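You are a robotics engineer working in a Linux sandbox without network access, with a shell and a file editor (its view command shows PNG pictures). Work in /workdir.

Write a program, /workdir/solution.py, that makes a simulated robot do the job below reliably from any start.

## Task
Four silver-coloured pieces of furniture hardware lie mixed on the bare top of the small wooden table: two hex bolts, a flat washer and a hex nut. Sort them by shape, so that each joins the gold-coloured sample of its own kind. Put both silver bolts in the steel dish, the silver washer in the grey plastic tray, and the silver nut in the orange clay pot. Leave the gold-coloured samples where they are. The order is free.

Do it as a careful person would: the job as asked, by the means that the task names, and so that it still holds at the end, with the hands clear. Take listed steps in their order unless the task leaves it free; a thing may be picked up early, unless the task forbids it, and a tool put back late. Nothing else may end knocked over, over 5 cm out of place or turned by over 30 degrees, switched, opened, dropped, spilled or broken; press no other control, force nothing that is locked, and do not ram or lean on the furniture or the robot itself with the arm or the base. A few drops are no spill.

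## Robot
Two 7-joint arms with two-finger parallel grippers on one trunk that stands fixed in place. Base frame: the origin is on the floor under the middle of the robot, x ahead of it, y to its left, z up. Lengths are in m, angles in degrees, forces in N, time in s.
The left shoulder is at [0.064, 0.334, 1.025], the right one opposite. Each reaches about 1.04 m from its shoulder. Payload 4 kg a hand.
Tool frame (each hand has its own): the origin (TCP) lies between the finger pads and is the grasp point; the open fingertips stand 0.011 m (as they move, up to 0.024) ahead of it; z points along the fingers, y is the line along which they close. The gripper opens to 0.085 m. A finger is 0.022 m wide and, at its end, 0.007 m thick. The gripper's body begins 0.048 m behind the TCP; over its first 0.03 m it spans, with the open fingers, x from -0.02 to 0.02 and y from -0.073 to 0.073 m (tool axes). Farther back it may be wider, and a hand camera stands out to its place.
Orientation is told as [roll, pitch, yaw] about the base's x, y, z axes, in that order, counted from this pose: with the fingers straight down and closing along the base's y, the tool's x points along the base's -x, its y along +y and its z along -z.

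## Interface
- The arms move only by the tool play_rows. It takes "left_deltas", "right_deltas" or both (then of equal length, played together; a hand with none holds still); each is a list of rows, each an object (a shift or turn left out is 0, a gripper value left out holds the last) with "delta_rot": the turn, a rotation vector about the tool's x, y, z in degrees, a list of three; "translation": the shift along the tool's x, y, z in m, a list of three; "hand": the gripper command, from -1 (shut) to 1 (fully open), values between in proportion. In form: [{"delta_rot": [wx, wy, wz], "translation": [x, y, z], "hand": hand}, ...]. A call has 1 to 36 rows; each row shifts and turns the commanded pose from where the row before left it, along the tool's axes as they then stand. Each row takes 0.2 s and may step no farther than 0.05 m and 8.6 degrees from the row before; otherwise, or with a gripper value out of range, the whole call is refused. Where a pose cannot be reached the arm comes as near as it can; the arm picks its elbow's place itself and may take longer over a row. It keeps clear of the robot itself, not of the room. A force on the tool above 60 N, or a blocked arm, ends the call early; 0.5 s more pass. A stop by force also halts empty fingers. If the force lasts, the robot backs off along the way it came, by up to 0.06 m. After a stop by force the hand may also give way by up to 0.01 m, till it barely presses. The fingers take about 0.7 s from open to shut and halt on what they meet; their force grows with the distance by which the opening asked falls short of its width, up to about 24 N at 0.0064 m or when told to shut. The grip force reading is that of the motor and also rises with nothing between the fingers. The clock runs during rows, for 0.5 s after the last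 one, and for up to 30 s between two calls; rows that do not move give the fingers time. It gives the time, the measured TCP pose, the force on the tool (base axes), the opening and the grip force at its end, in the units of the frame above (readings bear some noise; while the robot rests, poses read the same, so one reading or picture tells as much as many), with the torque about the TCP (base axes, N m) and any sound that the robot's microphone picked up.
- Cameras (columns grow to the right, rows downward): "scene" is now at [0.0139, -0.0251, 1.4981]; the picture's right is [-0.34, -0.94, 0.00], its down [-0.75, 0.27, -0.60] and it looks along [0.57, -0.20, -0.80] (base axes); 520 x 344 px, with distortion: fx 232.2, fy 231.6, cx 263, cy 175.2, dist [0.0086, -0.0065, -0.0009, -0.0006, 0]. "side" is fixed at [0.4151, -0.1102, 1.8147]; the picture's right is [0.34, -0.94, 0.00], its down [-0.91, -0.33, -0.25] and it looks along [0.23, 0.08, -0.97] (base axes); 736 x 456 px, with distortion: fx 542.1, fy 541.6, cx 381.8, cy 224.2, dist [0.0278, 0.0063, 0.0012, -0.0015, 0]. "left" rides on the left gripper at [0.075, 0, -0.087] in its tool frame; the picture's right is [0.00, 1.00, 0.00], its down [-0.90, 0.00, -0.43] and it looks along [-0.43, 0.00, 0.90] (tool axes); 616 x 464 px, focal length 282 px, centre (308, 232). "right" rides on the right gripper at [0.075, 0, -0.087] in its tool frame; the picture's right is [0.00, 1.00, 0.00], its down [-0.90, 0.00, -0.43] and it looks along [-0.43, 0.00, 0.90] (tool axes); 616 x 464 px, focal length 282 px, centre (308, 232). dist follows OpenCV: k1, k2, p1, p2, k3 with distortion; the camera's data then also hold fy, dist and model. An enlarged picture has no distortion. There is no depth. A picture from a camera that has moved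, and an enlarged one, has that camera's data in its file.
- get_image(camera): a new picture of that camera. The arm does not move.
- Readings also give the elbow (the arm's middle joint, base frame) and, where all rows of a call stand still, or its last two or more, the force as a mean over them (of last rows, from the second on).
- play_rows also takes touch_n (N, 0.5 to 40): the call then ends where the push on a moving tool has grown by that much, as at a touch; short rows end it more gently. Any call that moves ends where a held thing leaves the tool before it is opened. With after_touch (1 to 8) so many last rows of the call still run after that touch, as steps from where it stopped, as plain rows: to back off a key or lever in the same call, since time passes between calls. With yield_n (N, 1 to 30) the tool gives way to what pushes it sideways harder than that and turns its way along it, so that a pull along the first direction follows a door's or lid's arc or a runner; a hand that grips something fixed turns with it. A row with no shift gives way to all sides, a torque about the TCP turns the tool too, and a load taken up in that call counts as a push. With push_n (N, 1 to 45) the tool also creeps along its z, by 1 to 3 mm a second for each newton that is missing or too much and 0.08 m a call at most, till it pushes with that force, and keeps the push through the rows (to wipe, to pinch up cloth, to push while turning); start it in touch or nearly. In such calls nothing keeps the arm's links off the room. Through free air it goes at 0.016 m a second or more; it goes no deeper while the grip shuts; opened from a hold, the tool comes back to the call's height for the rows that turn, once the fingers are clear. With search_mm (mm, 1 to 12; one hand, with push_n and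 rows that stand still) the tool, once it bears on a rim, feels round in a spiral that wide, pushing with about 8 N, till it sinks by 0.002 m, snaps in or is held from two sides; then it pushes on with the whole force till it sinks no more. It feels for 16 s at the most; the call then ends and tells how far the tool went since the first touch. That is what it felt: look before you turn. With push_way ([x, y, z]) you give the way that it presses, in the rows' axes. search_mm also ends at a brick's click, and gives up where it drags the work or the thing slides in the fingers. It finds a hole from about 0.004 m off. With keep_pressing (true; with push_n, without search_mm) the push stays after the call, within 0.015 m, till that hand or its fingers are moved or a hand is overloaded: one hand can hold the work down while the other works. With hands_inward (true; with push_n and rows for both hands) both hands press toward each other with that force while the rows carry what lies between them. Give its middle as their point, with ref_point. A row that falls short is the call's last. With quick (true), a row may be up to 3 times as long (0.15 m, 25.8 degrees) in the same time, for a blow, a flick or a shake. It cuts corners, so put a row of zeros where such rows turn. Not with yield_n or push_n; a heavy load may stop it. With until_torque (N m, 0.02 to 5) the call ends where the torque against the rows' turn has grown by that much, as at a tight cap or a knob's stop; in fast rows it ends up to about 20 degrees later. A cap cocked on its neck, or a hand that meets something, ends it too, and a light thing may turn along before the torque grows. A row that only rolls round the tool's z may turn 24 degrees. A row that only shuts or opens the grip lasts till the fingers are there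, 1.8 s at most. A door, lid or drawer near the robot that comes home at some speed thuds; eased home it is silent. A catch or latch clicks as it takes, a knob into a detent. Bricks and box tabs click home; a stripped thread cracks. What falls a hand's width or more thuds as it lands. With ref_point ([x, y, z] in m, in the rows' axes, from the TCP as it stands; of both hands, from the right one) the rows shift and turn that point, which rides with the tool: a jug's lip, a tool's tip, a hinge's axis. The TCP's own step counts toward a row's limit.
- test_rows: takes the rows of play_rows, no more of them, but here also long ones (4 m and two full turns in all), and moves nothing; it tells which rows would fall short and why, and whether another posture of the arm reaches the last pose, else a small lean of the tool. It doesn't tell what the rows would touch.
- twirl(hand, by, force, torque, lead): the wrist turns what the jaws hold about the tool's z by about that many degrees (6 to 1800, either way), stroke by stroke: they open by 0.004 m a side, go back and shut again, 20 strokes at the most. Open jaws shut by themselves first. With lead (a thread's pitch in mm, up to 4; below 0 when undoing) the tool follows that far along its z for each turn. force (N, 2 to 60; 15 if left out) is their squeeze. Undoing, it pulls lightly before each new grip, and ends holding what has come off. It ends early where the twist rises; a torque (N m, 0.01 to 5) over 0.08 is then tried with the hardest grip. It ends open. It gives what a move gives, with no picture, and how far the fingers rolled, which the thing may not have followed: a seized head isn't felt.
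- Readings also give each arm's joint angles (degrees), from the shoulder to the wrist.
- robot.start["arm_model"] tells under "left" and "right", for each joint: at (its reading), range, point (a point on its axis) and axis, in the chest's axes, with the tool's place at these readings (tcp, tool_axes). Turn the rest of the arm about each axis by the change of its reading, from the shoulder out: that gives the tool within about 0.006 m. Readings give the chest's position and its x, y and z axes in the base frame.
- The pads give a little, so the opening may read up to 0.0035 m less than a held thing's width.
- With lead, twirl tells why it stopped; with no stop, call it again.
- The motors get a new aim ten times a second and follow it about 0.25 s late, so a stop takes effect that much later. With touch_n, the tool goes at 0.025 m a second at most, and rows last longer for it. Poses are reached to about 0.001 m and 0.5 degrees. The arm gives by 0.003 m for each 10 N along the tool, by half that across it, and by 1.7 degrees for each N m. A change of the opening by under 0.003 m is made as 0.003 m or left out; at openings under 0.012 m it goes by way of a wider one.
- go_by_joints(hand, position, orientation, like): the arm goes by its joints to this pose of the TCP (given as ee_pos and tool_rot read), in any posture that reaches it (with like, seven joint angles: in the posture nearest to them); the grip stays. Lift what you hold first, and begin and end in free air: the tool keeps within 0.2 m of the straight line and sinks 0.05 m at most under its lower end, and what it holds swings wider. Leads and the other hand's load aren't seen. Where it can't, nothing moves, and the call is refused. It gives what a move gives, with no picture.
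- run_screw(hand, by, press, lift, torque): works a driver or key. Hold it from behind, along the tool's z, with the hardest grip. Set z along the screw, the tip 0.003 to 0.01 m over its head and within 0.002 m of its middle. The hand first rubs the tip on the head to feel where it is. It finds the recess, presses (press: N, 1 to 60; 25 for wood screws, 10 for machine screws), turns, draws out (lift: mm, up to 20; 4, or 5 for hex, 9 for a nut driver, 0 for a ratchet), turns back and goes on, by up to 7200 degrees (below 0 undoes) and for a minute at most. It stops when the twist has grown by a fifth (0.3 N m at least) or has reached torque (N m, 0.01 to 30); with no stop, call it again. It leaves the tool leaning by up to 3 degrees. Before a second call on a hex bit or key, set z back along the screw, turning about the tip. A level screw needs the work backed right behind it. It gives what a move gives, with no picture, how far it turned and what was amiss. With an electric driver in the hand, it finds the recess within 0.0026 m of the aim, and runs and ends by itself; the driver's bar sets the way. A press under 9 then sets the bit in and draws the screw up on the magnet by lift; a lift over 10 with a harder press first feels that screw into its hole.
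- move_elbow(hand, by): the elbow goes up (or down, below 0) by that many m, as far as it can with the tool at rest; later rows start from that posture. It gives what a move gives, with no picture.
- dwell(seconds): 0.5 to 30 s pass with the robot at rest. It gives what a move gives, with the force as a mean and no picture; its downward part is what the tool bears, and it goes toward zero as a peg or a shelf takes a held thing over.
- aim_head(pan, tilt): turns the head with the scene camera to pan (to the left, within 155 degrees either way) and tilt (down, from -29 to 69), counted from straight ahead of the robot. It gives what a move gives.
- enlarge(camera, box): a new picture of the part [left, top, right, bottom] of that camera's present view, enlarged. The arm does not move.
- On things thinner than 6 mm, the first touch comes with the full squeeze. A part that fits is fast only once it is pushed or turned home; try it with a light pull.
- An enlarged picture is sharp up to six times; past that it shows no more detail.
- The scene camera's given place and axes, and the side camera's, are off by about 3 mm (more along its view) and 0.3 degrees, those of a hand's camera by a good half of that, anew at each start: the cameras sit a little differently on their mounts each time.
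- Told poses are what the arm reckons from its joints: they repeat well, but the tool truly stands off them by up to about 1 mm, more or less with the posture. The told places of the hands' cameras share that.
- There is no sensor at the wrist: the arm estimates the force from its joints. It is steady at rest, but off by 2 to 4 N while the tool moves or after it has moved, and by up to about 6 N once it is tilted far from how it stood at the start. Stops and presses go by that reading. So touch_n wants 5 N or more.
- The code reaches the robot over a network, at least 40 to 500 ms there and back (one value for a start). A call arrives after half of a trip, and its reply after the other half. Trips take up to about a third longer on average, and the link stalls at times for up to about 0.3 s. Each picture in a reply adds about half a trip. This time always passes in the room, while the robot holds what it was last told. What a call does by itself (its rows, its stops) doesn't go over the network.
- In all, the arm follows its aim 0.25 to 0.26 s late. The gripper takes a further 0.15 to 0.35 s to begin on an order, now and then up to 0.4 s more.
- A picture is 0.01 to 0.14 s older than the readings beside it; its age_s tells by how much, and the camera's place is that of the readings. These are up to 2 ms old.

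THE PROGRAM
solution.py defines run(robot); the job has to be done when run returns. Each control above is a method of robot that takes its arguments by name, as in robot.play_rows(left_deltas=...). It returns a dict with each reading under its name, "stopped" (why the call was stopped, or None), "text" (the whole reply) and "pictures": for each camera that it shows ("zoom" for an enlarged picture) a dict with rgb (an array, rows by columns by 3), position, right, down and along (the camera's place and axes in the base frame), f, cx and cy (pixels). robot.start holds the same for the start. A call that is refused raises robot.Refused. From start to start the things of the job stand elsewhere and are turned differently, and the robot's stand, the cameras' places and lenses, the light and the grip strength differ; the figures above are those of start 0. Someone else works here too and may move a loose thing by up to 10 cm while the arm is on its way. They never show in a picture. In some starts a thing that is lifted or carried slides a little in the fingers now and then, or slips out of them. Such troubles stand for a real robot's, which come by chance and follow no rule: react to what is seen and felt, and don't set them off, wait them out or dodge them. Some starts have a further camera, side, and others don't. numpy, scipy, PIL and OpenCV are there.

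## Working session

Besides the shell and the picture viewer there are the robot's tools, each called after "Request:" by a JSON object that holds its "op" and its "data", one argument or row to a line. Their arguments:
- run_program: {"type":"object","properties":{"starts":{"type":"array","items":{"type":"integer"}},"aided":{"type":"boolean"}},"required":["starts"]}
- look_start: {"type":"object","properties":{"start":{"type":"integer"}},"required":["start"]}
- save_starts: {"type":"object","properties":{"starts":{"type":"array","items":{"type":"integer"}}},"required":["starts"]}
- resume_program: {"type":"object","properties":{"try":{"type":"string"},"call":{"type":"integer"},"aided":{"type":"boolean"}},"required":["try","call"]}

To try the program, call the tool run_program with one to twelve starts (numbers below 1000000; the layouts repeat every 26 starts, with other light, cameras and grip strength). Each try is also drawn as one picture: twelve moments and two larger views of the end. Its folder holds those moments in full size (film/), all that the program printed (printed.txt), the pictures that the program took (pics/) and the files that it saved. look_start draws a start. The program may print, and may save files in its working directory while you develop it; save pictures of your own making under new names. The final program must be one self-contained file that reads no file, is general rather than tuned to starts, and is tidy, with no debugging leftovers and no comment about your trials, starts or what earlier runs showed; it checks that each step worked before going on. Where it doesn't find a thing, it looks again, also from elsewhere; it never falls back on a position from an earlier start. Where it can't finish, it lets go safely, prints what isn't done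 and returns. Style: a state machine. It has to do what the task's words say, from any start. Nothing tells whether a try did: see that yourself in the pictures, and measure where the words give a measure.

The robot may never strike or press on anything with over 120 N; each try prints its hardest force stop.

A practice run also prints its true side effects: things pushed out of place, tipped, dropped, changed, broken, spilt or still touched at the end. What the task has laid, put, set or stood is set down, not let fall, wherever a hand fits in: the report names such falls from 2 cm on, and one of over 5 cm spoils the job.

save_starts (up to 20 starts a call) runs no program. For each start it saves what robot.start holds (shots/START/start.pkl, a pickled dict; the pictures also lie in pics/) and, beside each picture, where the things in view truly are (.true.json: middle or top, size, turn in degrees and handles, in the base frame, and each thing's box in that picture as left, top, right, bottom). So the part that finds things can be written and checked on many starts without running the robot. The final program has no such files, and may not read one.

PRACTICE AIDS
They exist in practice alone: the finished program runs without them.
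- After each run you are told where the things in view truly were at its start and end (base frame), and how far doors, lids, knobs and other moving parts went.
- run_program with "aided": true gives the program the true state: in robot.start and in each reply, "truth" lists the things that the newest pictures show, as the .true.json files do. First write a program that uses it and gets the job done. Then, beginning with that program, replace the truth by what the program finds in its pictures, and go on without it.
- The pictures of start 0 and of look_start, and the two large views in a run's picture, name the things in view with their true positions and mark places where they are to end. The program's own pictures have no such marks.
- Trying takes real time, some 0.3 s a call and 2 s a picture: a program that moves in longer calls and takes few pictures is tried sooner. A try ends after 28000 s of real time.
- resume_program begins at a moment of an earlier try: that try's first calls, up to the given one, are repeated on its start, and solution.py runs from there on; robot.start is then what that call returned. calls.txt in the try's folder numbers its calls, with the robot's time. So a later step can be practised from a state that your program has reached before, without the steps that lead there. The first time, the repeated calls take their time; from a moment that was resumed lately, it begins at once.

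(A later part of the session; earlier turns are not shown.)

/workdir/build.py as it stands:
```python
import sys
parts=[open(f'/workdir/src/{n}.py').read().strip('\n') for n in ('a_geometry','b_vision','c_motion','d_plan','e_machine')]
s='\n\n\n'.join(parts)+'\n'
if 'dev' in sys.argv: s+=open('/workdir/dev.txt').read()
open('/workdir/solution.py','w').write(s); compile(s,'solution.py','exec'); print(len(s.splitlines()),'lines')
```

```bash
cd /workdir && python3 build.py dev && wc -l solution.py && cat dev.txt | head -70
```

```text
1723 lines
1723 solution.py


# ---- development trace (not part of the final program)
import pickle, time
_LOG = []
def _fmt(t): return "%s(%.4f,%.4f,%.0f%s)" % (t.kind, *t.xy, t.yaw / DEG % 360, ",L%.0f" % (t.length * 1000) if t.kind == "bolt" else "")
def _wrap_state(name):
    inner = getattr(Sorter, name)
    def outer(self):
        self._state = name; t0 = time.process_time()
        try:
            return inner(self)
        finally:
            a = self.arm
            extra = ""
            if name == "survey": extra = "table %s " % self.world.table + " ".join(map(_fmt, [*self.world.vessels.values(), *self.world.parts]))
            if name in ("inspect", "choose") and self.part: extra = _fmt(self.part) + " of %d" % len(self.world.parts)
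            if name in ("study", "confirm"):
                v = self.world.vessels[VESSEL_FOR[self.part.kind]]; extra = " ".join(map(_fmt, [v, *v.contents]))
            if name == "approach" and self.grip: extra = "angles %s skew %.0f cost %.1f sink %.4f" % (np.round(self.grip.angles / DEG), (self.grip.part.yaw - self.part.yaw) / DEG, self.grip.cost, self.grip.sink)
            if name == "drag": extra = "%s by %s" % (self.slide[0].round(3), (self.slide[1] - self.slide[0])[:2].round(3))
            if name == "get_ready": extra = "%s %s" % (np.degrees(self.idle.joints).round(), np.degrees(a.joints).round())
            _T.write("%s t%.0f cpu%.1f p%d tip %s tilt %.0f j3 %.0f op %.4f %s\n" % (name, _LAST.get("t", 0), time.process_time() - t0, len(_LOG), a.measured[:3].round(4), norm(a.pose[3:5]) / DEG, a.joints[2] / DEG, a.opening, extra))
    outer.__name__ = name
    setattr(Sorter, name, outer)
for _n in "orient make_room get_ready survey study inspect approach drag take carry lower let_go confirm recover put_back finish".split():
    _wrap_state(_n)
_LAST = {}
_note = Arm.note
def _note2(self, reply):
    _LAST["t"] = reply["t"]
    if reply.get("stopped"): _T.write("   stop: %s F %s\n" % (reply["stopped"][:90], np.round(reply[self.side + "_ft_force"], 1)))
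    if "sound" in reply["text"] or "heard" in reply["text"]: _T.write("   " + " ".join(l for l in reply["text"].split("\n") if "sound" in l or "heard" in l)[:200] + "\n")
    _note(self, reply)
Arm.note = _note2
_view_of = Sorter.view_of
def _view_of2(self, picture):
    import copy
    hidden = hand_clouds(self.arm.measured, self.arm.opening)
    if self.holding: hidden.append(carried(self.arm.measured, self.grip.in_hand(self.grip.part.surface())))
    d = lambda t: dict(kind=t.kind, xy=t.xy.copy(), yaw=t.yaw, length=t.length, base=t.base)
    _LOG.append(dict(state=self._state, picture={**picture, "position": picture["position"] + attitude(self.arm.measured) @ self.camera_error, "rgb": cv2.imencode(".png", picture["rgb"])[1]}, hidden=hidden, table=self.world.table, pose=self.arm.measured.copy(), opening=self.arm.opening,
                     vessels=[d(v) for v in self.world.vessels.values()], parts=[d(v) for v in self.world.parts], part=self.part and d(self.part)))
    return _view_of(self, picture)
Sorter.view_of = _view_of2
def run(robot):
    global _T
    _T = open("trace.txt", "w")
    try:
        Sorter(robot).run()
    finally:
        _T.close()
        pickle.dump(_LOG, open("log.pkl", "wb"))
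```

Request:
{"op": "run_program", "data": {
  "starts": [9,39,29,15,17,18,21,22]
}}

```text
start 9: the program ran to its end; ended at 289 s after 141 calls; force stops 0; side effects: none; picture: runs/017_start9/film.png
truly, at the start (base frame, m): hex bolt middle [0.569, 0.18, 0.81], turned -164.0 degrees; steel parts dish middle [0.676, -0.03, 0.816], turned -90.0 degrees; hex bolt middle [0.516, -0.294, 0.808], turned 105.0 degrees; flat washer middle [0.533, -0.051, 0.801], turned 38.0 degrees; mini paint tray middle [0.706, -0.24, 0.817], turned -90.0 degrees; hex nut middle [0.659, -0.344, 0.806], turned -128.0 degrees; clay pot middle [0.676, 0.11, 0.839], turned -90.0 degrees; furnace service switch middle [0.262, 0.315, 0.865], turned to 25.0 degrees (shut -25.0, open 25.0); flat washer middle [0.746, -0.24, 0.804], turned -90.0 degrees
truly, at the end (base frame, m): hex bolt middle [0.698, -0.034, 0.814], turned -88.0 degrees; steel parts dish middle [0.676, -0.03, 0.816], turned -90.0 degrees; hex bolt middle [0.662, -0.025, 0.811], turned 83.0 degrees; flat washer middle [0.687, -0.24, 0.804], turned -127.0 degrees; mini paint tray middle [0.706, -0.24, 0.817], turned -90.0 degrees; hex nut middle [0.676, 0.107, 0.824], turned -145.0 degrees; clay pot middle [0.677, 0.109, 0.839], turned -90.0 degrees; gas alarm test key middle [0.962, -0.08, 1.23], slid to -0.0 (shut 0.0, open 0.004); hex bolt middle [0.676, -0.03, 0.814], turned -90.0 degrees
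truly, parts that move: furnace service switch turns from -25 (shut) to 25 (open) degrees: 25 at the start, 25 to 25 on the way, 25 at the end; gas alarm test key slides from 0 (shut) to 4 (open) mm: -0 at the start, -0 to -0 on the way, -0 at the end; furnace mode dial turns from 0 (shut) to 120 (open) degrees: 0 at the start, 0 to 0 on the way, 0 at the end
A bolt is in the dish.
carry: the washer has slipped
A washer is in the tray.
carry: the nut has slipped
carry: the bolt has slipped
A bolt is in the dish.
A nut is in the pot.
Done: all four parts were seen in their vessels.

start 39: the program ran to its end; ended at 197 s after 96 calls; force stops 0; side effects: none; picture: runs/017_start39/film.png
truly, at the start (base frame, m): hex bolt middle [0.672, 0.067, 0.81], turned -132.0 degrees; steel parts dish middle [0.773, -0.03, 0.816], turned -90.0 degrees; hex bolt middle [0.632, -0.18, 0.808], turned 60.0 degrees; flat washer middle [0.68, 0.145, 0.801], turned 37.0 degrees; mini paint tray middle [0.803, -0.24, 0.817], turned -90.0 degrees; hex nut middle [0.621, -0.269, 0.806], turned 24.0 degrees; clay pot middle [0.773, 0.11, 0.839], turned -90.0 degrees; furnace service switch middle [0.362, 0.315, 0.865], turned to 25.0 degrees (shut -25.0, open 25.0)
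truly, at the end (base frame, m): hex bolt middle [0.796, -0.026, 0.814], turned 83.0 degrees; steel parts dish middle [0.773, -0.03, 0.816], turned -90.0 degrees; hex bolt middle [0.752, -0.035, 0.811], turned -74.0 degrees; flat washer middle [0.784, -0.238, 0.804], turned -139.0 degrees; mini paint tray middle [0.803, -0.24, 0.817], turned -90.0 degrees; hex nut middle [0.772, 0.107, 0.824], turned 33.0 degrees; clay pot middle [0.773, 0.11, 0.839], turned -90.0 degrees; gas alarm test key middle [1.062, -0.08, 1.23], slid to -0.0 (shut 0.0, open 0.004); hex bolt middle [0.773, -0.03, 0.814], turned -90.0 degrees
truly, parts that move: furnace service switch turns from -25 (shut) to 25 (open) degrees: 25 at the start, 25 to 25 on the way, 25 at the end; gas alarm test key slides from 0 (shut) to 4 (open) mm: -0 at the start, -0 to -0 on the way, -0 at the end; furnace mode dial turns from 0 (shut) to 120 (open) degrees: 0 at the start, 0 to 0 on the way, 0 at the end
A nut is in the pot.
A bolt is in the dish.
A bolt is in the dish.
A washer is in the tray.
Done: all four parts were seen in their vessels.

start 29: the program ran to its end; ended at 178 s after 98 calls; force stops 0; side effects: none; picture: runs/017_start29/film.png
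truly, at the start (base frame, m): hex bolt middle [0.703, 0.003, 0.81], turned -177.0 degrees; steel parts dish middle [0.83, -0.06, 0.816], turned -90.0 degrees; hex bolt middle [0.641, -0.235, 0.808], turned 91.0 degrees; flat washer middle [0.806, -0.155, 0.801], turned 40.0 degrees; mini paint tray middle [0.86, -0.27, 0.817], turned -90.0 degrees; hex nut middle [0.634, -0.108, 0.806], turned 149.0 degrees; clay pot middle [0.83, 0.08, 0.839], turned -90.0 degrees; furnace service switch middle [0.312, 0.315, 0.865], turned to 25.0 degrees (shut -25.0, open 25.0); furnace mode dial middle [0.35, 0.46, 0.86], turned to 0.0 degrees (shut 0.0, open 120.0)
truly, at the end (base frame, m): hex bolt middle [0.857, -0.058, 0.814], turned 87.0 degrees; steel parts dish middle [0.83, -0.06, 0.816], turned -90.0 degrees; hex bolt middle [0.81, -0.053, 0.812], turned 85.0 degrees; flat washer middle [0.842, -0.271, 0.804], turned -112.0 degrees; mini paint tray middle [0.86, -0.27, 0.817], turned -90.0 degrees; hex nut middle [0.828, 0.079, 0.824], turned 149.0 degrees; clay pot middle [0.83, 0.08, 0.839], turned -90.0 degrees; gas alarm test key middle [1.012, -0.08, 1.23], slid to -0.0 (shut 0.0, open 0.004)
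truly, parts that move: furnace service switch turns from -25 (shut) to 25 (open) degrees: 25 at the start, 25 to 25 on the way, 25 at the end; furnace mode dial turns from 0 (shut) to 120 (open) degrees: 0 at the start, 0 to 0 on the way, 0 at the end; gas alarm test key slides from 0 (shut) to 4 (open) mm: -0 at the start, -0 to -0 on the way, -0 at the end
A bolt is in the dish.
A nut is in the pot.
A bolt is in the dish.
A washer is in the tray.
Done: all four parts were seen in their vessels.

start 15: the program ran to its end; ended at 225 s after 111 calls; force stops 0; side effects: none; picture: runs/017_start15/film.png
truly, at the start (base frame, m): hex bolt middle [0.567, 0.138, 0.81], turned 142.0 degrees; steel parts dish middle [0.67, -0.03, 0.816], turned -90.0 degrees; hex bolt middle [0.544, 0.023, 0.808], turned 58.0 degrees; flat washer middle [0.569, -0.167, 0.801], turned -88.0 degrees; mini paint tray middle [0.7, -0.24, 0.817], turned -90.0 degrees; hex nut middle [0.549, -0.242, 0.806], turned 64.0 degrees; clay pot middle [0.67, 0.11, 0.839], turned -90.0 degrees; furnace service switch middle [0.262, 0.315, 0.865], turned to 25.0 degrees (shut -25.0, open 25.0); hex nut middle [0.67, 0.11, 0.811], turned -90.0 degrees; hex bolt middle [0.67, -0.03, 0.814], turned -90.0 degrees; flat washer middle [0.74, -0.24, 0.804], turned -90.0 degrees; furnace mode dial middle [0.3, 0.46, 0.86], turned to 0.0 degrees (shut 0.0, open 120.0)
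truly, at the end (base frame, m): hex bolt middle [0.689, -0.031, 0.814], turned 86.0 degrees; steel parts dish middle [0.67, -0.03, 0.816], turned -90.0 degrees; hex bolt middle [0.652, -0.024, 0.812], turned 91.0 degrees; flat washer middle [0.68, -0.239, 0.804], turned 116.0 degrees; mini paint tray middle [0.7, -0.24, 0.817], turned -90.0 degrees; hex nut middle [0.668, 0.112, 0.824], turned 98.0 degrees; clay pot middle [0.67, 0.111, 0.839], turned -89.0 degrees; gas alarm test key middle [0.962, -0.08, 1.23], slid to -0.0 (shut 0.0, open 0.004); hex bolt middle [0.67, -0.03, 0.814], turned -90.0 degrees
truly, parts that move: furnace service switch turns from -25 (shut) to 25 (open) degrees: 25 at the start, 25 to 25 on the way, 25 at the end; furnace mode dial turns from 0 (shut) to 120 (open) degrees: 0 at the start, 0 to 0 on the way, 0 at the end; gas alarm test key slides from 0 (shut) to 4 (open) mm: -0 at the start, -0 to -0 on the way, -0 at the end
A nut is in the pot.
carry: the washer has slipped
A bolt is in the dish.
A bolt is in the dish.
A washer is in the tray.
Done: all four parts were seen in their vessels.

start 17: the program ran to its end; ended at 162 s after 88 calls; force stops 0; side effects: none; picture: runs/017_start17/film.png
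truly, at the start (base frame, m): hex bolt middle [0.629, 0.166, 0.81], turned -43.0 degrees; steel parts dish middle [0.834, -0.03, 0.816], turned -90.0 degrees; hex bolt middle [0.691, -0.189, 0.808], turned -178.0 degrees; flat washer middle [0.6, -0.127, 0.801], turned 36.0 degrees; mini paint tray middle [0.864, -0.24, 0.817], turned -90.0 degrees; hex nut middle [0.623, -0.003, 0.806], turned 169.0 degrees; clay pot middle [0.834, 0.11, 0.839], turned -90.0 degrees; furnace service switch middle [0.262, 0.315, 0.865], turned to 25.0 degrees (shut -25.0, open 25.0); furnace mode dial middle [0.3, 0.46, 0.86], turned to 0.0 degrees (shut 0.0, open 120.0)
truly, at the end (base frame, m): hex bolt middle [0.858, -0.03, 0.813], turned 86.0 degrees; steel parts dish middle [0.834, -0.03, 0.816], turned -90.0 degrees; hex bolt middle [0.816, -0.023, 0.812], turned 87.0 degrees; flat washer middle [0.845, -0.237, 0.804], turned -8.0 degrees; mini paint tray middle [0.864, -0.24, 0.817], turned -90.0 degrees; hex nut middle [0.834, 0.113, 0.824], turned 151.0 degrees; clay pot middle [0.833, 0.11, 0.839], turned -91.0 degrees; gas alarm test key middle [0.962, -0.08, 1.23], slid to -0.0 (shut 0.0, open 0.004)
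truly, parts that move: furnace service switch turns from -25 (shut) to 25 (open) degrees: 25 at the start, 25 to 25 on the way, 25 at the end; furnace mode dial turns from 0 (shut) to 120 (open) degrees: 0 at the start, 0 to 0 on the way, 0 at the end; gas alarm test key slides from 0 (shut) to 4 (open) mm: -0 at the start, -0 to -0 on the way, -0 at the end
A washer is in the tray.
A bolt is in the dish.
A nut is in the pot.
A bolt is in the dish.
Done: all four parts were seen in their vessels.

start 18: the program ran to its end; ended at 181 s after 92 calls; force stops 0; side effects: none; picture: runs/017_start18/film.png
truly, at the start (base frame, m): hex bolt middle [0.54, 0.05, 0.81], turned 114.0 degrees; steel parts dish middle [0.81, -0.03, 0.816], turned -90.0 degrees; hex bolt middle [0.585, -0.04, 0.808], turned -90.0 degrees; flat washer middle [0.691, -0.277, 0.801], turned -75.0 degrees; mini paint tray middle [0.84, -0.24, 0.817], turned -90.0 degrees; hex nut middle [0.526, -0.286, 0.806], turned 90.0 degrees; clay pot middle [0.81, 0.11, 0.839], turned -90.0 degrees; furnace service switch middle [0.262, 0.315, 0.865], turned to 25.0 degrees (shut -25.0, open 25.0)
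truly, at the end (base frame, m): hex bolt middle [0.836, -0.033, 0.814], turned 74.0 degrees; steel parts dish middle [0.81, -0.03, 0.816], turned -90.0 degrees; hex bolt middle [0.796, -0.034, 0.812], turned -75.0 degrees; flat washer middle [0.82, -0.24, 0.804], turned -96.0 degrees; mini paint tray middle [0.84, -0.24, 0.817], turned -90.0 degrees; hex nut middle [0.81, 0.105, 0.824], turned 123.0 degrees; clay pot middle [0.81, 0.11, 0.839], turned -90.0 degrees; gas alarm test key middle [0.962, -0.08, 1.23], slid to -0.0 (shut 0.0, open 0.004)
truly, parts that move: furnace service switch turns from -25 (shut) to 25 (open) degrees: 25 at the start, 25 to 25 on the way, 25 at the end; gas alarm test key slides from 0 (shut) to 4 (open) mm: -0 at the start, -0 to -0 on the way, -0 at the end
A nut is in the pot.
A bolt is in the dish.
A bolt is in the dish.
A washer is in the tray.
Done: all four parts were seen in their vessels.

start 21: the program ran to its end; ended at 166 s after 89 calls; force stops 0; side effects: none; picture: runs/017_start21/film.png
truly, at the start (base frame, m): hex bolt middle [0.356, 0.246, 0.81], turned 143.0 degrees; steel parts dish middle [0.53, 0.187, 0.816], turned -90.0 degrees; hex bolt middle [0.29, 0.25, 0.808], turned -37.0 degrees; flat washer middle [0.285, -0.002, 0.801], turned 23.0 degrees; mini paint tray middle [0.56, -0.023, 0.817], turned -90.0 degrees; hex nut middle [0.381, -0.07, 0.806], turned -118.0 degrees; clay pot middle [0.53, 0.327, 0.839], turned -90.0 degrees; gas alarm test key middle [0.712, 0.17, 1.23], slid to -0.0 (shut 0.0, open 0.004); flat washer middle [0.6, -0.023, 0.804], turned -90.0 degrees; hex nut middle [0.53, 0.327, 0.811], turned -90.0 degrees; hex bolt middle [0.53, 0.187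, 0.814], turned -90.0 degrees
truly, at the end (base frame, m): hex bolt middle [0.553, 0.187, 0.814], turned 89.0 degrees; steel parts dish middle [0.53, 0.187, 0.816], turned -90.0 degrees; hex bolt middle [0.511, 0.187, 0.812], turned 90.0 degrees; flat washer middle [0.54, -0.025, 0.804], turned -155.0 degrees; mini paint tray middle [0.56, -0.023, 0.817], turned -90.0 degrees; hex nut middle [0.527, 0.321, 0.824], turned -132.0 degrees; clay pot middle [0.531, 0.327, 0.839], turned -90.0 degrees; gas alarm test key middle [0.712, 0.17, 1.23], slid to -0.0 (shut 0.0, open 0.004)
truly, parts that move: gas alarm test key slides from 0 (shut) to 4 (open) mm: -0 at the start, -0 to -0 on the way, -0 at the end; furnace service switch turns from -25 (shut) to 25 (open) degrees: 25 at the start, 25 to 25 on the way, 25 at the end
A washer is in the tray.
A nut is in the pot.
A bolt is in the dish.
A bolt is in the dish.
Done: all four parts were seen in their vessels.

start 22: the program ran to its end; ended at 214 s after 95 calls; force stops 0; side effects: none; picture: runs/017_start22/film.png
truly, at the start (base frame, m): hex bolt middle [0.562, -0.007, 0.81], turned -169.0 degrees; steel parts dish middle [0.78, -0.096, 0.816], turned -90.0 degrees; hex bolt middle [0.576, -0.346, 0.808], turned -29.0 degrees; flat washer middle [0.565, 0.128, 0.801], turned 160.0 degrees; mini paint tray middle [0.81, -0.306, 0.817], turned -90.0 degrees; hex nut middle [0.611, -0.111, 0.806], turned -41.0 degrees; clay pot middle [0.78, 0.044, 0.839], turned -90.0 degrees; furnace service switch middle [0.262, 0.315, 0.865], turned to 25.0 degrees (shut -25.0, open 25.0)
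truly, at the end (base frame, m): hex bolt middle [0.807, -0.098, 0.814], turned 86.0 degrees; steel parts dish middle [0.78, -0.096, 0.816], turned -90.0 degrees; hex bolt middle [0.756, -0.106, 0.811], turned -76.0 degrees; flat washer middle [0.79, -0.309, 0.804], turned -15.0 degrees; mini paint tray middle [0.81, -0.306, 0.817], turned -90.0 degrees; hex nut middle [0.777, 0.037, 0.824], turned -35.0 degrees; clay pot middle [0.781, 0.042, 0.839], turned -89.0 degrees; gas alarm test key middle [0.962, -0.08, 1.23], slid to -0.0 (shut 0.0, open 0.004); hex bolt middle [0.78, -0.096, 0.814], turned -90.0 degrees
truly, parts that move: furnace service switch turns from -25 (shut) to 25 (open) degrees: 25 at the start, 25 to 25 on the way, 25 at the end; gas alarm test key slides from 0 (shut) to 4 (open) mm: -0 at the start, -0 to -0 on the way, -0 at the end; furnace mode dial turns from 0 (shut) to 120 (open) degrees: 0 at the start, 0 to 0 on the way, 0 at the end
A bolt is in the dish.
A nut is in the pot.
A bolt is in the dish.
A washer is in the tray.
Done: all four parts were seen in their vessels.
```

```bash
cd /workdir && cat runs/017_start9/trace.txt | cut -c1-190 && grep -n -B3 -A3 "recover" runs/017_start15/trace.txt | cut -c1-170
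```

```text
orient t0 cpu0.3 p0 tip [ 0.432  -0.33    1.0902] tilt 0 j3 78 op 0.0851 
make_room t8 cpu0.3 p0 tip [ 0.432  -0.33    1.0902] tilt 0 j3 78 op 0.0851 
get_ready t19 cpu0.1 p0 tip [ 0.4337 -0.262   1.112 ] tilt 5 j3 2 op 0.0851 [-66. -20.   2.  70.   1. 110. 142.] [12.  5.  2. 85. -0. 85. -0.]
survey t27 cpu1.0 p2 tip [0.5813 0.0095 1.0728] tilt 15 j3 -4 op 0.0851 table [ 0.75 -0.08] pot(0.6762,0.1084,0) dish(0.6756,-0.0329,0) tray(0.7064,-0.2436,180) washer(0.5323,-0.0533,0) bolt
study t30 cpu0.5 p4 tip [ 0.628  -0.0556  0.9387] tilt 15 j3 -2 op 0.0851 dish(0.6761,-0.0314,0) bolt(0.6769,-0.0313,89,L50)
inspect t36 cpu0.6 p6 tip [ 0.4656 -0.3018  0.8929] tilt 15 j3 3 op 0.0851 bolt(0.5162,-0.2954,286,L50) of 4
approach t43 cpu1.5 p6 tip [ 0.517  -0.2968  0.8356] tilt 0 j3 23 op 0.0315 angles [466.   0.   0.] skew 0 cost 0.3 sink 0.0000
take t47 cpu0.0 p7 tip [ 0.5168 -0.2966  0.8012] tilt 0 j3 21 op 0.0080 
carry t51 cpu0.2 p7 tip [ 0.6548 -0.0303  0.8399] tilt 0 j3 26 op 0.0080 
lower t53 cpu0.1 p9 tip [ 0.6547 -0.0305  0.8175] tilt 0 j3 26 op 0.0080 
let_go t57 cpu0.1 p9 tip [ 0.6553 -0.0303  0.8623] tilt 0 j3 26 op 0.0144 
confirm t64 cpu0.5 p11 tip [ 0.628  -0.0567  0.9392] tilt 15 j3 -11 op 0.0851 dish(0.6764,-0.0314,0) bolt(0.6772,-0.0313,89,L50) bolt(0.6606,-0.0264,270,L52)
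study t68 cpu0.6 p13 tip [ 0.6548 -0.2504  0.941 ] tilt 15 j3 -6 op 0.0851 tray(0.7062,-0.2414,180) washer(0.7467,-0.2414,0)
inspect t73 cpu0.6 p15 tip [ 0.4883 -0.0796  0.8858] tilt 15 j3 -12 op 0.0851 washer(0.5337,-0.0520,0) of 3
approach t78 cpu1.3 p15 tip [ 0.5335 -0.0522  0.8337] tilt 0 j3 -11 op 0.0564 angles [210.   0.   0.] skew 0 cost 0.0 sink 0.0000
   stop: stopped in row 9 (right hand): the force on the tool changed by as much as was asked; the  F [-0.7  0.4  2.3]
take t86 cpu0.0 p16 tip [ 0.5336 -0.0523  0.7989] tilt 0 j3 -11 op 0.0388 
   stop: stopped in row 15 (right hand): the held thing left the tool; the commanded pose is now th F [-0.1  3.1  0.3]
carry t91 cpu0.1 p16 tip [ 0.6179 -0.1573  0.8434] tilt 0 j3 12 op 0.0000 
recover t93 cpu0.1 p16 tip [ 0.6175 -0.157   0.8643] tilt 0 j3 12 op 0.0127 
survey t99 cpu0.4 p17 tip [ 0.6569 -0.1142  1.2149] tilt 20 j3 -2 op 0.0851 table [ 0.75 -0.08] pot(0.6762,0.1084,0) dish(0.6764,-0.0314,0) tray(0.7062,-0.2414,180) bolt(0.5670,0.1781,22,L42
inspect t104 cpu0.5 p19 tip [ 0.5523 -0.1699  0.8844] tilt 15 j3 -3 op 0.0851 washer(0.6009,-0.1525,0) of 3
approach t110 cpu1.6 p19 tip [ 0.601  -0.1527  0.834 ] tilt 0 j3 10 op 0.0564 angles [150.   0.   0.] skew 0 cost 0.1 sink 0.0000
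   stop: stopped in row 8 (right hand): the force on the tool changed by as much as was asked; the  F [-1.9 -0.1  2.9]
take t119 cpu0.0 p20 tip [ 0.6008 -0.1521  0.799 ] tilt 0 j3 10 op 0.0388 
carry t124 cpu0.1 p20 tip [ 0.6861 -0.2416  0.8174] tilt 0 j3 32 op 0.0388 
lower t126 cpu0.1 p22 tip [ 0.6864 -0.2412  0.8079] tilt 0 j3 32 op 0.0380 
let_go t129 cpu0.1 p22 tip [ 0.6863 -0.2412  0.851 ] tilt 0 j3 32 op 0.0460 
confirm t137 cpu0.5 p24 tip [ 0.6543 -0.2504  0.9401] tilt 15 j3 -25 op 0.0851 tray(0.7062,-0.2414,180) washer(0.7467,-0.2414,0) washer(0.6892,-0.2416,0)
study t143 cpu0.5 p26 tip [0.6333 0.0781 0.9623] tilt 15 j3 -28 op 0.0851 pot(0.6765,0.1087,0) nut(0.6765,0.1087,0)
inspect t151 cpu0.7 p28 tip [ 0.6097 -0.3447  0.8895] tilt 15 j3 -14 op 0.0851 nut(0.6594,-0.3454,352) of 2
approach t159 cpu2.9 p28 tip [ 0.6601 -0.3441  0.8414] tilt 20 j3 -39 op 0.0401 angles [232.   0.  20.] skew 0 cost 0.6 sink 0.0000
take t163 cpu0.0 p29 tip [ 0.6604 -0.3437  0.8064] tilt 20 j3 -38 op 0.0243 
   stop: stopped in row 5 (right hand): the held thing left the tool; the commanded pose is now the F [1.9 0.5 1. ]
carry t166 cpu0.2 p29 tip [ 0.6181 -0.3439  0.8169] tilt 19 j3 -38 op 0.0000 
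recover t169 cpu0.1 p29 tip [ 0.6178 -0.3446  0.8635] tilt 19 j3 -40 op 0.0127 
survey t181 cpu0.9 p31 tip [0.5812 0.0076 1.0739] tilt 15 j3 -4 op 0.0847 table [ 0.75 -0.08] pot(0.6765,0.1087,0) dish(0.6764,-0.0314,0) tray(0.7062,-0.2414,180) bolt(0.5670,0.1781,22,L42) 
inspect t185 cpu0.6 p33 tip [0.5311 0.1416 0.8942] tilt 15 j3 -7 op 0.0847 bolt(0.5692,0.1789,16,L40) of 2
approach t192 cpu1.6 p33 tip [0.5687 0.1775 0.8422] tilt 21 j3 5 op 0.0325 angles [196.  -6.  20.] skew 0 cost 2.0 sink 0.0000
take t196 cpu0.0 p34 tip [0.569  0.1795 0.8066] tilt 21 j3 5 op 0.0097 
   stop: stopped in row 9 (right hand): the held thing left the tool; the commanded pose is now the F [0.7 1.1 1.6]
carry t200 cpu0.2 p34 tip [0.5923 0.0969 0.8196] tilt 14 j3 10 op 0.0000 
recover t204 cpu0.1 p34 tip [0.5926 0.0961 0.9057] tilt 14 j3 11 op 0.0127 
survey t210 cpu0.4 p35 tip [ 0.6568 -0.1147  1.2158] tilt 20 j3 3 op 0.0851 table [ 0.75 -0.08] pot(0.6765,0.1087,0) dish(0.6764,-0.0314,0) tray(0.7062,-0.2414,180) nut(0.6559,-0.3464,354) b
inspect t216 cpu0.6 p37 tip [0.5412 0.0888 0.8933] tilt 15 j3 -3 op 0.0851 bolt(0.5814,0.1251,356,L40) of 2
approach t222 cpu1.3 p37 tip [0.5785 0.1244 0.8354] tilt 0 j3 8 op 0.0315 angles [536.   0.   0.] skew 0 cost 0.1 sink 0.0000
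take t227 cpu0.0 p38 tip [0.5788 0.1245 0.8011] tilt 0 j3 7 op 0.0097 
carry t233 cpu0.1 p38 tip [ 0.7004 -0.0356  0.8412] tilt 0 j3 -6 op 0.0097 
lower t235 cpu0.1 p40 tip [ 0.7005 -0.0355  0.8169] tilt 0 j3 -6 op 0.0097 
let_go t238 cpu0.1 p40 tip [ 0.7005 -0.0351  0.8611] tilt 0 j3 -6 op 0.0160 
confirm t243 cpu0.4 p42 tip [ 0.6288 -0.0568  0.9383] tilt 15 j3 6 op 0.0851 dish(0.6761,-0.0314,0) bolt(0.6769,-0.0313,89,L50) bolt(0.6603,-0.0264,270,L52) bolt(0.6989,-0.0353,86,L43)
inspect t249 cpu0.7 p44 tip [ 0.6195 -0.3241  0.8932] tilt 10 j3 23 op 0.0851 nut(0.6540,-0.3460,354) of 1
approach t258 cpu3.1 p44 tip [ 0.6557 -0.3442  0.8412] tilt 20 j3 -14 op 0.0405 angles [234.   0.  20.] skew 0 cost 0.6 sink 0.0000
take t264 cpu0.0 p45 tip [ 0.6554 -0.3439  0.8067] tilt 20 j3 -14 op 0.0239 
carry t273 cpu0.2 p45 tip [0.677  0.1104 0.8853] tilt 10 j3 8 op 0.0239 
lower t276 cpu0.1 p47 tip [0.678  0.1099 0.8379] tilt 8 j3 8 op 0.0239 
let_go t281 cpu0.1 p47 tip [0.678  0.1099 0.9092] tilt 18 j3 7 op 0.0293 
confirm t284 cpu0.4 p49 tip [0.6343 0.0782 0.9627] tilt 15 j3 10 op 0.0851 pot(0.6770,0.1074,0) nut(0.6770,0.1074,0) nut(0.6773,0.1058,0)
survey t289 cpu0.4 p50 tip [ 0.6573 -0.1138  1.2155] tilt 20 j3 12 op 0.0851 table [ 0.75 -0.08] pot(0.6770,0.1074,0) dish(0.6761,-0.0314,0) tray(0.7062,-0.2414,180)
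finish t289 cpu0.0 p50 tip [ 0.6573 -0.1138  1.2155] tilt 20 j3 12 op 0.0851 
17-take t85 cpu0.0 p15 tip [ 0.5693 -0.1653  0.7991] tilt 0 j3 3 op 0.0381 
18-   stop: stopped in row 7 (right hand): the held thing left the tool; the commanded pose is now the F [1.3 2.  0.8]
19-carry t88 cpu0.1 p15 tip [ 0.5844 -0.1757  0.8425] tilt 0 j3 8 op 0.0000 
20:recover t91 cpu0.1 p15 tip [ 0.5839 -0.1757  0.8643] tilt 0 j3 8 op 0.0129 
21-survey t97 cpu0.4 p16 tip [ 0.6523 -0.1099  1.2154] tilt 20 j3 4 op 0.0851 table [ 0.745 -0.075] pot(0.6692,0.1126,0) dish(0.6700,-0.0272,0) tray(0.6993,-0.2388,180) b
22-study t103 cpu0.5 p18 tip [ 0.6228 -0.0497  0.9387] tilt 15 j3 1 op 0.0851 dish(0.6695,-0.0289,0) bolt(0.6701,-0.0287,87,L48)
23-inspect t106 cpu0.5 p20 tip [ 0.5013 -0.0064  0.8931] tilt 15 j3 -0 op 0.0851 bolt(0.5432,0.0241,238,L50) of 3
```

View /workdir/runs/017_start9/film.png

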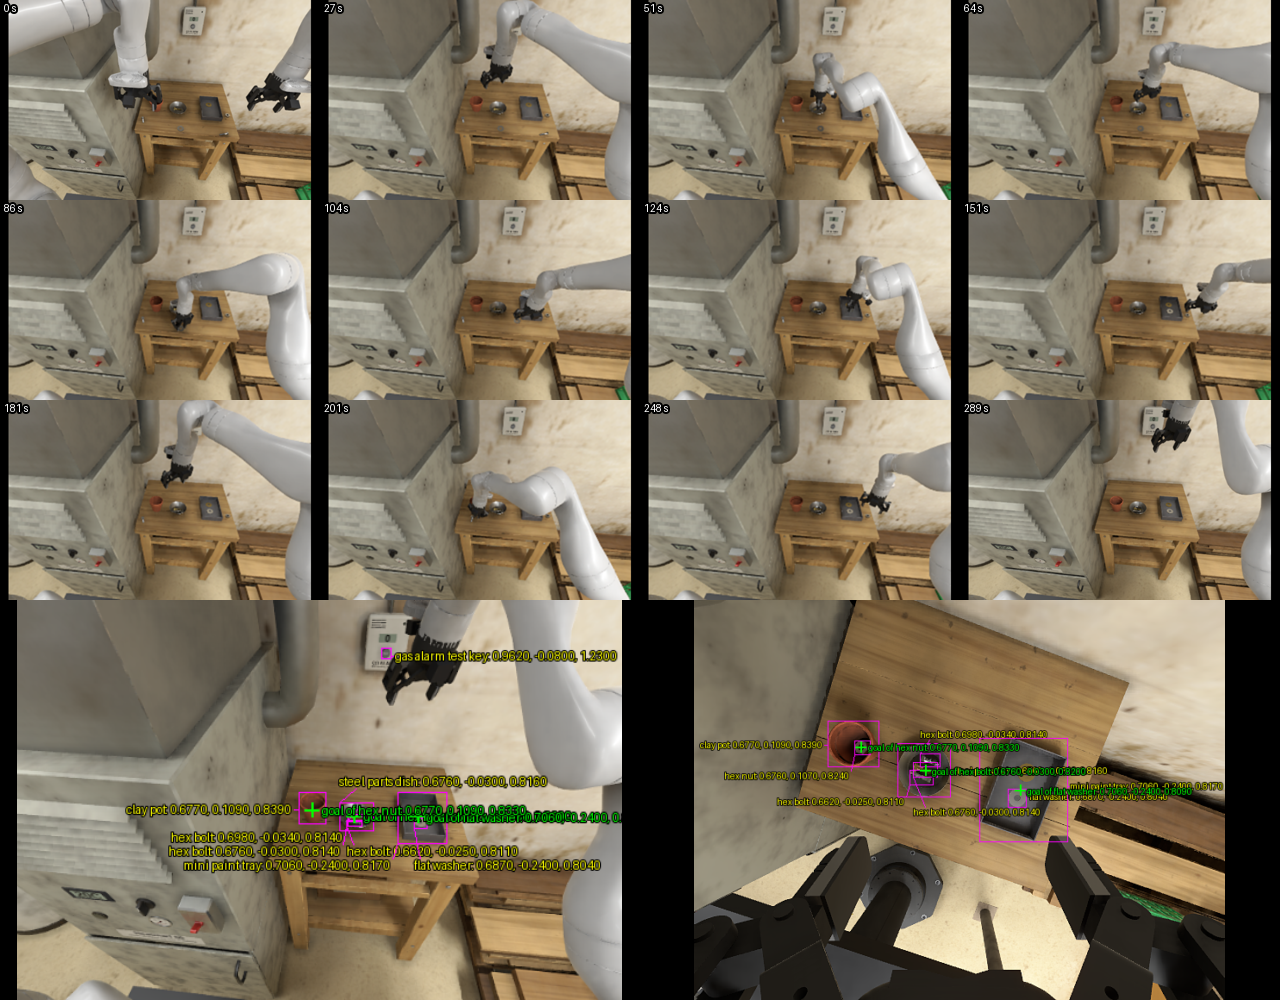

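```bash
cd /workdir && cat src/b_vision.py
```

```text
# ----------------------------------------------------------------------------------------
# Seeing
# ----------------------------------------------------------------------------------------

# What stands out from the wood by its colour. Upright steel faces mirror the wood, so of
# the dish, the nut and the washer only the top shows.
SILHOUETTE = {
    "pot": np.vstack([ring(0.043, HEIGHT["pot"]), ring(0.042, 0.060), ring(0.028, 0)]),
    "dish": ring(RADIUS["dish"], HEIGHT["dish"]),
    "tray": combinations(*np.outer(TRAY_HALF, (-1, 1)), (0, HEIGHT["tray"])),
    "washer": ring(RADIUS["washer"], HEIGHT["washer"]),
    "nut": ring(RADIUS["nut"], HEIGHT["nut"], 6),
}


class View:
    """A picture as tones: warmth (log red/blue), redness (log red/green) and log brightness.
    What lies outside it, or behind one of the `hidden` clouds of points, reads as NaN."""
    WOOD_STEP = 0.005

    def __init__(self, picture, hidden=(), shift=0.0):
        self.eye = np.array(picture["position"], float) + shift
        self.axes = np.array([picture["right"], picture["down"], picture["along"]], float)
        self.focal = np.array([picture["f"], picture.get("fy", picture["f"])])
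        self.centre = np.array([picture["cx"], picture["cy"]]) - 0.5
        self.distortion = picture.get("dist", np.zeros(5))
        self.size = np.array(picture["rgb"].shape[1::-1])
        smooth = cv2.GaussianBlur(np.float32(picture["rgb"]), (0, 0), 0.8)
        red, green, blue = cv2.split(np.log(smooth + 4))
        self.tones = cv2.merge([red - blue, red - green, green])
        mask = np.zeros(red.shape, np.uint8)
        for points in hidden:
            cv2.fillConvexPoly(mask, cv2.convexHull(np.int32(self.project(points))), 1)
        self.tones[mask > 0] = np.nan
        self.wood = self.wood_corner = None

    def project(self, points):
        local = (points - self.eye) @ self.axes.T
        x, y = (np.clip(local[..., k] / np.maximum(local[..., 2], 1e-3), -5, 5) for k in (0, 1))
        k1, k2, p1, p2, k3 = self.distortion
        r2 = np.minimum(x * x + y * y, 3)
        gain = 1 + r2 * (k1 + r2 * (k2 + r2 * k3))
        bent = [x * gain + 2 * p1 * x * y + p2 * (r2 + 2 * x * x),
                y * gain + 2 * p2 * x * y + p1 * (r2 + 2 * y * y)]
        return np.stack(bent, -1) * self.focal + self.centre

    def sample(self, places, height):
        """The tones at places on a level over the table."""
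        pixels = self.project(at_height(places, height))
        return read_off(self.tones, pixels, borderValue=(np.nan,) * 3)

    def balanced(self, world):
        """Map the tones of the bare wood, which drift with the light across the table."""
        places = world.places(self.WOOD_STEP)
        tones = self.sample(places, 0)
        bare = np.isfinite(tones[..., 0]) & open_table(self.eye, world, places, 0)
        if bare.sum() < 10:
            raise Setback("a picture shows none of the table")
        typical = np.median(tones[bare], axis=0)
        self.wood, self.wood_corner = typical, places[0, 0]
        for _ in range(4):
            alike = bare & (np.abs(tones - self.wood)[..., :2] < (0.11, 0.07)).all(-1)
            weight = cv2.erode(np.float32(alike), disc(1))[..., None]
            sums = cv2.GaussianBlur(np.dstack([np.nan_to_num(tones - typical) * weight, weight]),
                                    (0, 0), 0.025 / self.WOOD_STEP)
            self.wood = typical + sums[..., :3] / (sums[..., 3:] + 0.002)
        return self

    def tint(self, places, height):
        """The tones, less those of the wood nearby."""
        cells = (places - self.wood_corner)[..., ::-1] / self.WOOD_STEP
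        wood = read_off(self.wood, cells, borderMode=cv2.BORDER_REPLICATE)
        return self.sample(places, height) - wood

    def grey(self, places, height):
        """0 for wood, gold and clay, 1 for steel and grey plastic."""
        return np.clip(-self.tint(places, height)[..., 0] / 0.35, 0, 1)

    def coloured_like(self, kind, places, height):
        """From 0 for wood to 1 for the colour of a kind of thing."""
        if kind == "pot":
            return np.clip(self.tint(places, height)[..., 1] / 0.3, 0, 1)
        gain = 1.7 if kind == "dish" else 1  # it mirrors the room, so is only just grey in places
        return np.minimum(gain * self.grey(places, height), 1)


def read_off(image, pixels, **border):
    rows = np.float32(pixels).reshape(-1, *pixels.shape[-2:])
    return cv2.remap(image, rows, None, cv2.INTER_LINEAR, **border).reshape(*pixels.shape[:-1], -1)


def hand_clouds(pose, opening):
    """The palm, the fingers and their links, as clouds that hide things from the camera."""
    face, tip = opening / 2, fingertip_reach(opening)
    finger = np.vstack([combinations((-0.013, 0.013), (face - 0.002, face + 0.009), [tip + 0.002]),
                        combinations((-0.013, 0.013), (face - 0.002, face + 0.014),
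                                     (tip - 0.007, tip - 0.04))])
    links = np.vstack([combinations((-0.015, 0.015), (face, face + 0.031), [tip - 0.04]),
                       combinations((-0.021, 0.021), (face - 0.001, face + 0.01), [tip - 0.04]),
                       combinations((-0.021, 0.021), (0.005, 0.075), [-0.11])])
    palm = combinations((-0.042, 0.042), (-0.04, 0.04), (-0.12, -0.09))
    clouds = [palm, finger, links, finger * [1, -1, 1], links * [1, -1, 1]]
    return [carried(pose, cloud) for cloud in clouds]


def mounting_error(view, pose, opening):
    """How far the hand camera sits from its told place, in tool axes, judged by where the
    edges of the finger pads show in its picture."""
    face, tip = opening / 2, fingertip_reach(opening) - 0.0014
    near, far, back, root = PAD_HALF, -PAD_HALF, face + 0.0072, tip - 0.030
    edges = np.array([((near - 0.003, face, tip), (far + 0.003, face, tip)),
                      ((near - 0.0006, face, tip - 0.0006), (near - 0.0006, back, tip - 0.0006)),
                      ((far, face, tip - 0.003), (far, face, root)),
                      ((near, back, tip - 0.003), (near, back, root))])
    edges = np.vstack([edges, edges * [1, -1, 1]])
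    points = np.linspace(edges[:, 0], edges[:, 1], 10)
    along = np.diff(view.project(carried(pose, edges)), axis=1)[:, 0]
    across = 1.5 * along[:, ::-1] * [1, -1] / norm(along)[:, None]
    error = np.zeros(3)
    for span, count in ((0.008, 17), (0.0012, 9)):
        trials = error + combinations(*[np.linspace(-span, span, count)] * 3)
        pixels = view.project(carried(pose, points - trials[:, None, None]))
        sides = [read_off(view.tones, (pixels + side).reshape(len(trials), -1, 2))
                 for side in (across, -across)]
        error = trials[np.argmax(np.sqrt(norm(sides[0] - sides[1])).mean(1))]
    return error


def find_table(views):
    """The middle of the table top, from where wood ends at its back and sides, or None.
    The front edge is no help: the table's own frame lies behind it."""
    step, band = 0.005, 4
    places = lattice((0.0, -1.0), (1.5, 1.0), step)
    half = np.round(TABLE_HALF / step)
    cells = lattice(-half - band, half + band, 1)
    inset = half - np.abs(cells)
    back, sides = (np.sign(inset[..., k]) * (inset[..., k] <= band) * (inset[..., 1 - k] > band)
                   for k in (0, 1))
    scores = np.zeros((2, *places.shape[:2]))
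    for view in views:
        warmth = view.sample(places, 0)[..., 0]
        shown = np.float32(np.isfinite(warmth))
        for score, edge in zip(scores, (back * (cells[..., 0] > 0), sides)):
            strips = [np.float32(strip / strip.sum()) for strip in (edge > 0, edge < 0)]
            shares = [cv2.filter2D(shown, -1, strip) for strip in strips]
            inner, outer = (cv2.filter2D(np.nan_to_num(warmth), -1, strip) / (share + 0.01)
                            for strip, share in zip(strips, shares))
            score += (inner - outer).clip(0) * np.minimum(*shares)
    agreement = scores.clip(0).prod(0)
    best = np.unravel_index(np.argmax(agreement), agreement.shape)
    return places[best] if agreement[best] > 0.15 ** 2 else None


def cast(eye, points, height):
    """Where the lines of sight through points meet a level over the table."""
    rays = points - eye
    return eye[:2] + rays[..., :2] * (TOP + height - eye[2]) / np.minimum(rays[..., 2:], -1e-3)


def outline(eye, points, height, count=60):
    """Places round the silhouette of a cloud of points, cast on a level, and their normals."""
    corners = cv2.convexHull(np.float32(cast(eye, points, height)))[:, 0]
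    sides = np.roll(corners, -1, 0) - corners
    way = np.cumsum([0, *norm(sides)])
    marks = (np.arange(count) + 0.5) * way[-1] / count
    index = np.searchsorted(way, marks) - 1
    along = sides[index] / norm(sides[index])[:, None]
    return corners[index] + along * (marks - way[index])[:, None], along[:, ::-1] * [1, -1]


def open_table(eye, world, places, height, border=0.004):
    """Which places are seen against the table top, and not before or behind a vessel."""
    free = world.off_table(cast(eye, at_height(places, height), 0)) < -border
    for vessel in world.vessels.values():
        body = np.vstack([SILHOUETTE[vessel.kind], ring(0.042 * (vessel.kind == "dish"), 0)])
        rim, normals = outline(eye, vessel.place(body), height, 30)
        near = ((places > rim.min(0) - 0.02) & (places < rim.max(0) + 0.02)).all(-1)
        free[near] &= (places[near] @ normals.T - (rim * normals).sum(1)).max(-1) > 0.004
    return free


def edge_strengths(view, thing, blur, shifts=np.zeros((1, 2))):
    """How sharply the thing's colour ends along its outline, for each shift of the thing."""
    height = thing.base + HEIGHT[thing.kind]
    blur = max(blur, 1.5 * norm(thing.middle() - view.eye) / view.focal[0])
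    depths = np.linspace(-2.25, 2.25, 10)
    weights = -depths * np.exp(-depths ** 2 / 2)
    rim, normals = outline(view.eye, thing.place(SILHOUETTE[thing.kind]), height)
    probes = rim[:, None] + normals[:, None] * depths[:, None] * blur + shifts[:, None, None]
    steps = view.coloured_like(thing.kind, probes, height) @ weights
    return steps.clip(0) / weights.clip(0).sum()


def fit(view, thing, span, swing=0.0):
    """Shift and turn a thing until its outline lies on the picture's edges.
    Gives None if too little of the outline is in view or has an edge under it."""
    while span > 0.0004:
        shifts = lattice((-span, -span), (span, span), span / 3).reshape(-1, 2)
        trials = []
        for yaw in thing.yaw + np.unique(np.linspace(-swing, swing, 7)):
            turned = replace(thing, yaw=yaw)
            edges = edge_strengths(view, turned, max(span / 3, 0.0012), shifts)
            scores = np.sqrt(np.nan_to_num(edges, nan=0.3) + 0.1).mean(1)
            best = np.argmax(scores)
            trials.append((scores[best], replace(turned, xy=thing.xy + shifts[best]), edges[best]))
        _, thing, edges = max(trials, key=lambda trial: trial[0])
        span, swing = span / 2, swing / 2
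    shown = np.isfinite(edges)
    return thing if shown.mean() > 0.35 and (edges[shown] > 0.2).mean() > 0.6 else None


def seen_gone(view, thing):
    """Whether a view shows that a thing is no longer where it was, even if it shows only some
    of that place."""
    if thing.kind in FLOOR:
        signs, needed = edge_strengths(view, thing, 0.003)[0], 0.4
    else:
        crest = {"bolt": np.linspace((-0.016, 0, 0.011), (0.012, 0, 0.011), 24),
                 "washer": ring(0.0145, HEIGHT["washer"]), "nut": ring(0.0095, HEIGHT["nut"])}
        points = thing.place(crest[thing.kind])
        signs, needed = view.grey(points[:, :2], points[0, 2] - TOP), 0.7
    signs = signs[np.isfinite(signs)]
    return len(signs) >= 12 and (signs > 0.25).mean() < needed


def blobs(mask, places, least_area, unseen=None):
    """The places of each patch of a mask, largest first, but for those that reach the unseen."""
    cell = np.prod(places[1, 1] - places[0, 0])
    count, labels, stats, _ = cv2.connectedComponentsWithStats(np.uint8(mask))
    cut = set() if unseen is None else set(labels[cv2.dilate(np.uint8(unseen), disc(2)) > 0])
    found = [places[labels == i] for i in range(1, count)
             if stats[i, cv2.CC_STAT_AREA] * cell > least_area and i not in cut]
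    return sorted(found, key=len, reverse=True)


def long_axis(blob):
    return bearing(np.linalg.eigh(np.cov(blob.T))[1][:, 1])


def extent(blob):
    """Length and breadth of a patch."""
    return np.ptp(blob @ turn(long_axis(blob))[:2, :2], axis=0)


def find_vessels(view, world):
    places = world.places(0.003)
    found = []
    for kind, least, most in (("pot", 0.05, 0.2), ("dish", 0.08, 0.13), ("tray", 0.15, 0.26)):
        mask = np.uint8(view.coloured_like(kind, places, HEIGHT[kind]) > 0.45)
        contours, _ = cv2.findContours(mask, cv2.RETR_LIST, cv2.CHAIN_APPROX_SIMPLE)
        for contour in contours:
            if cv2.contourArea(contour) < 300:
                cv2.fillPoly(mask, [contour], 1)
        for blob in blobs(cv2.morphologyEx(mask, cv2.MORPH_OPEN, disc(6)), places, 0.002):
            if not least < extent(blob)[0] < most:
                continue
            guess = Thing(kind, blob.mean(0), long_axis(blob) if kind == "tray" else 0.0)
            vessel = fit(view, guess, 0.03, 12 * DEG if kind == "tray" else 0.0)
            if vessel:
                found.append(vessel)
                break
    return found


def bolt_from(blob, base=0.0):
    """A bolt along a patch: the wider end is the head, and the shank gives the axis."""
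    bolt = Thing("bolt", blob.mean(0), long_axis(blob), base=base)
    for _ in range(3):
        along, across = bolt.local(blob).T
        tail, head = along < along.min() + 0.011, along > along.max() - 0.011
        if np.std(across[tail]) > np.std(across[head]):
            bolt.yaw, head = bolt.yaw + np.pi, tail
        if (~head).sum() > 20:
            bolt.xy = blob[~head].mean(0)
            bolt.yaw += wrap(long_axis(blob[~head]) - bolt.yaw, np.pi)
    along = bolt.local(blob)[:, 0]
    bolt.xy = bolt.place(np.array([(along.min() + along.max()) / 2, 0, 0]))[:2]
    bolt.length = np.clip(np.ptp(along), 0.04, 0.053)
    return bolt


def part_from(view, blob):
    """Tell a grey patch's kind by its size and shape, and find how the part lies."""
    length, breadth = extent(blob)
    if length > 0.066 or breadth < 0.005:
        return None
    if length > 0.033 and breadth < 0.028:
        return bolt_from(blob)
    if length > 0.036:
        guess = Thing("washer", blob.mean(0))
        return fit(view, guess, 0.008) or guess
    guess = Thing("nut", blob.mean(0))
    return fit(view, guess, 0.004, 30 * DEG) or guess


def find_parts(view, world):
    """The silver parts that lie on the bare table in a view."""
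    height = 0.010
    places = world.places(0.001)
    grey = view.grey(places, height)
    unseen = np.isnan(grey) | ~steeply_seen(view.eye, places)
    mask = cv2.morphologyEx(np.uint8(grey > 0.5), cv2.MORPH_CLOSE, disc(1))
    # Near an edge of the table, long straight runs of grey are the room behind it.
    runs = sum(cv2.morphologyEx(np.uint8(~(grey < 0.35)), cv2.MORPH_OPEN, np.ones(line))
               for line in ((1, 65), (65, 1)))
    room = cv2.dilate(runs, disc(1)) > 0
    room &= ~open_table(view.eye, world, places, height, 0.012)
    mask &= open_table(view.eye, world, places, height, -0.002) & ~room
    parts = [part_from(view, blob) for blob in blobs(mask, places, 130e-6, unseen)]
    return [part for part in parts if part and world.is_bare(part.xy)]


def steeply_seen(eye, places):
    return norm(places - eye[:2]) < 1.5 * (eye[2] - TOP)


def surroundings(part):
    return part.xy + ring(RADIUS[part.kind] + 0.003, 0)[:, :2]


def share_in_sight(eye, world, part):
    """How much of a part's surroundings shows from a place, clear of the vessels."""
    around = surroundings(part)
    return (steeply_seen(eye, around) & open_table(eye, world, around, 0.01, -0.05)).mean()


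@dataclass
class Look:
    """A view into a vessel, the hand's pose for it, and the vessel as it stood."""
    pose: np.ndarray
    view: View
    vessel: Thing


def inside(vessel):
    """Places over a vessel, and which of them lie well within its wall."""
    half = TRAY_HALF if vessel.kind == "tray" else np.full(2, RADIUS[vessel.kind])
    places = lattice(-half, half, 0.001) @ turn(vessel.yaw)[:2, :2].T + vessel.xy
    return places, vessel.outside(places) < (-0.016 if vessel.kind == "pot" else -0.009)


def lying_in(vessel, kind, blob):
    if kind == "bolt":
        return bolt_from(blob, FLOOR[vessel.kind])
    return Thing(kind, blob.mean(0), base=FLOOR[vessel.kind])


def find_sample(view, vessel):
    """The gold sample in a vessel, as a list of none or one. The pot's dark floor is so
    narrow that its sample can only lie near the middle."""
    kind = next(part for part, home in VESSEL_FOR.items() if home == vessel.kind)
    if vessel.kind == "pot":
        return [Thing(kind, vessel.xy, base=FLOOR["pot"])]
    places, within = inside(vessel)
    height = FLOOR[vessel.kind] + HEIGHT[kind] / 2
    within &= vessel.outside(
        cast(view.eye, at_height(places, height), HEIGHT[vessel.kind])) < -0.008
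    gold = np.uint8(within & (view.grey(places, height) < 0.15))
    found = blobs(cv2.morphologyEx(gold, cv2.MORPH_CLOSE, disc(2)), places, 150e-6)
    return [lying_in(vessel, kind, blob) for blob in found[:1]]


def find_newcomer(before, after, kind):
    """The part that shows as new edges or a new colour in the later of two looks, or None."""
    vessel = after.vessel
    places, within = inside(vessel)
    height = FLOOR[vessel.kind] + HEIGHT[kind] * (1.3 if vessel.kind == "pot" else 0.5)
    old, new = (cv2.GaussianBlur(look.view.sample(inside(look.vessel)[0], height), (0, 0), 0.9)
                for look in (before, after))
    old_edges, new_edges = (np.nan_to_num(norm(np.dstack(np.gradient(tones, axis=(0, 1)))), nan=nan)
                            for tones, nan in ((old, 9), (new, 0)))
    least, reach = (0.022, 8) if kind == "washer" else (0.06, 4)
    fresh = new_edges - 1.3 * cv2.dilate(old_edges, disc(1)) > least
    if vessel.kind == "pot":
        fresh |= cv2.erode(np.uint8(np.abs(new - old)[..., 0] > 0.3), disc(1)) > 0
    _, labels, stats, _ = cv2.connectedComponentsWithStats(np.uint8(fresh & within))
    strokes = np.uint8((labels > 0) & (stats[labels, cv2.CC_STAT_AREA] > 25))
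    found = blobs(cv2.morphologyEx(strokes, cv2.MORPH_CLOSE, disc(reach)), places, 150e-6)
    found = [blob for blob in found if extent(blob)[0] < 0.085]
    return lying_in(vessel, kind, found[0]) if found else None
```

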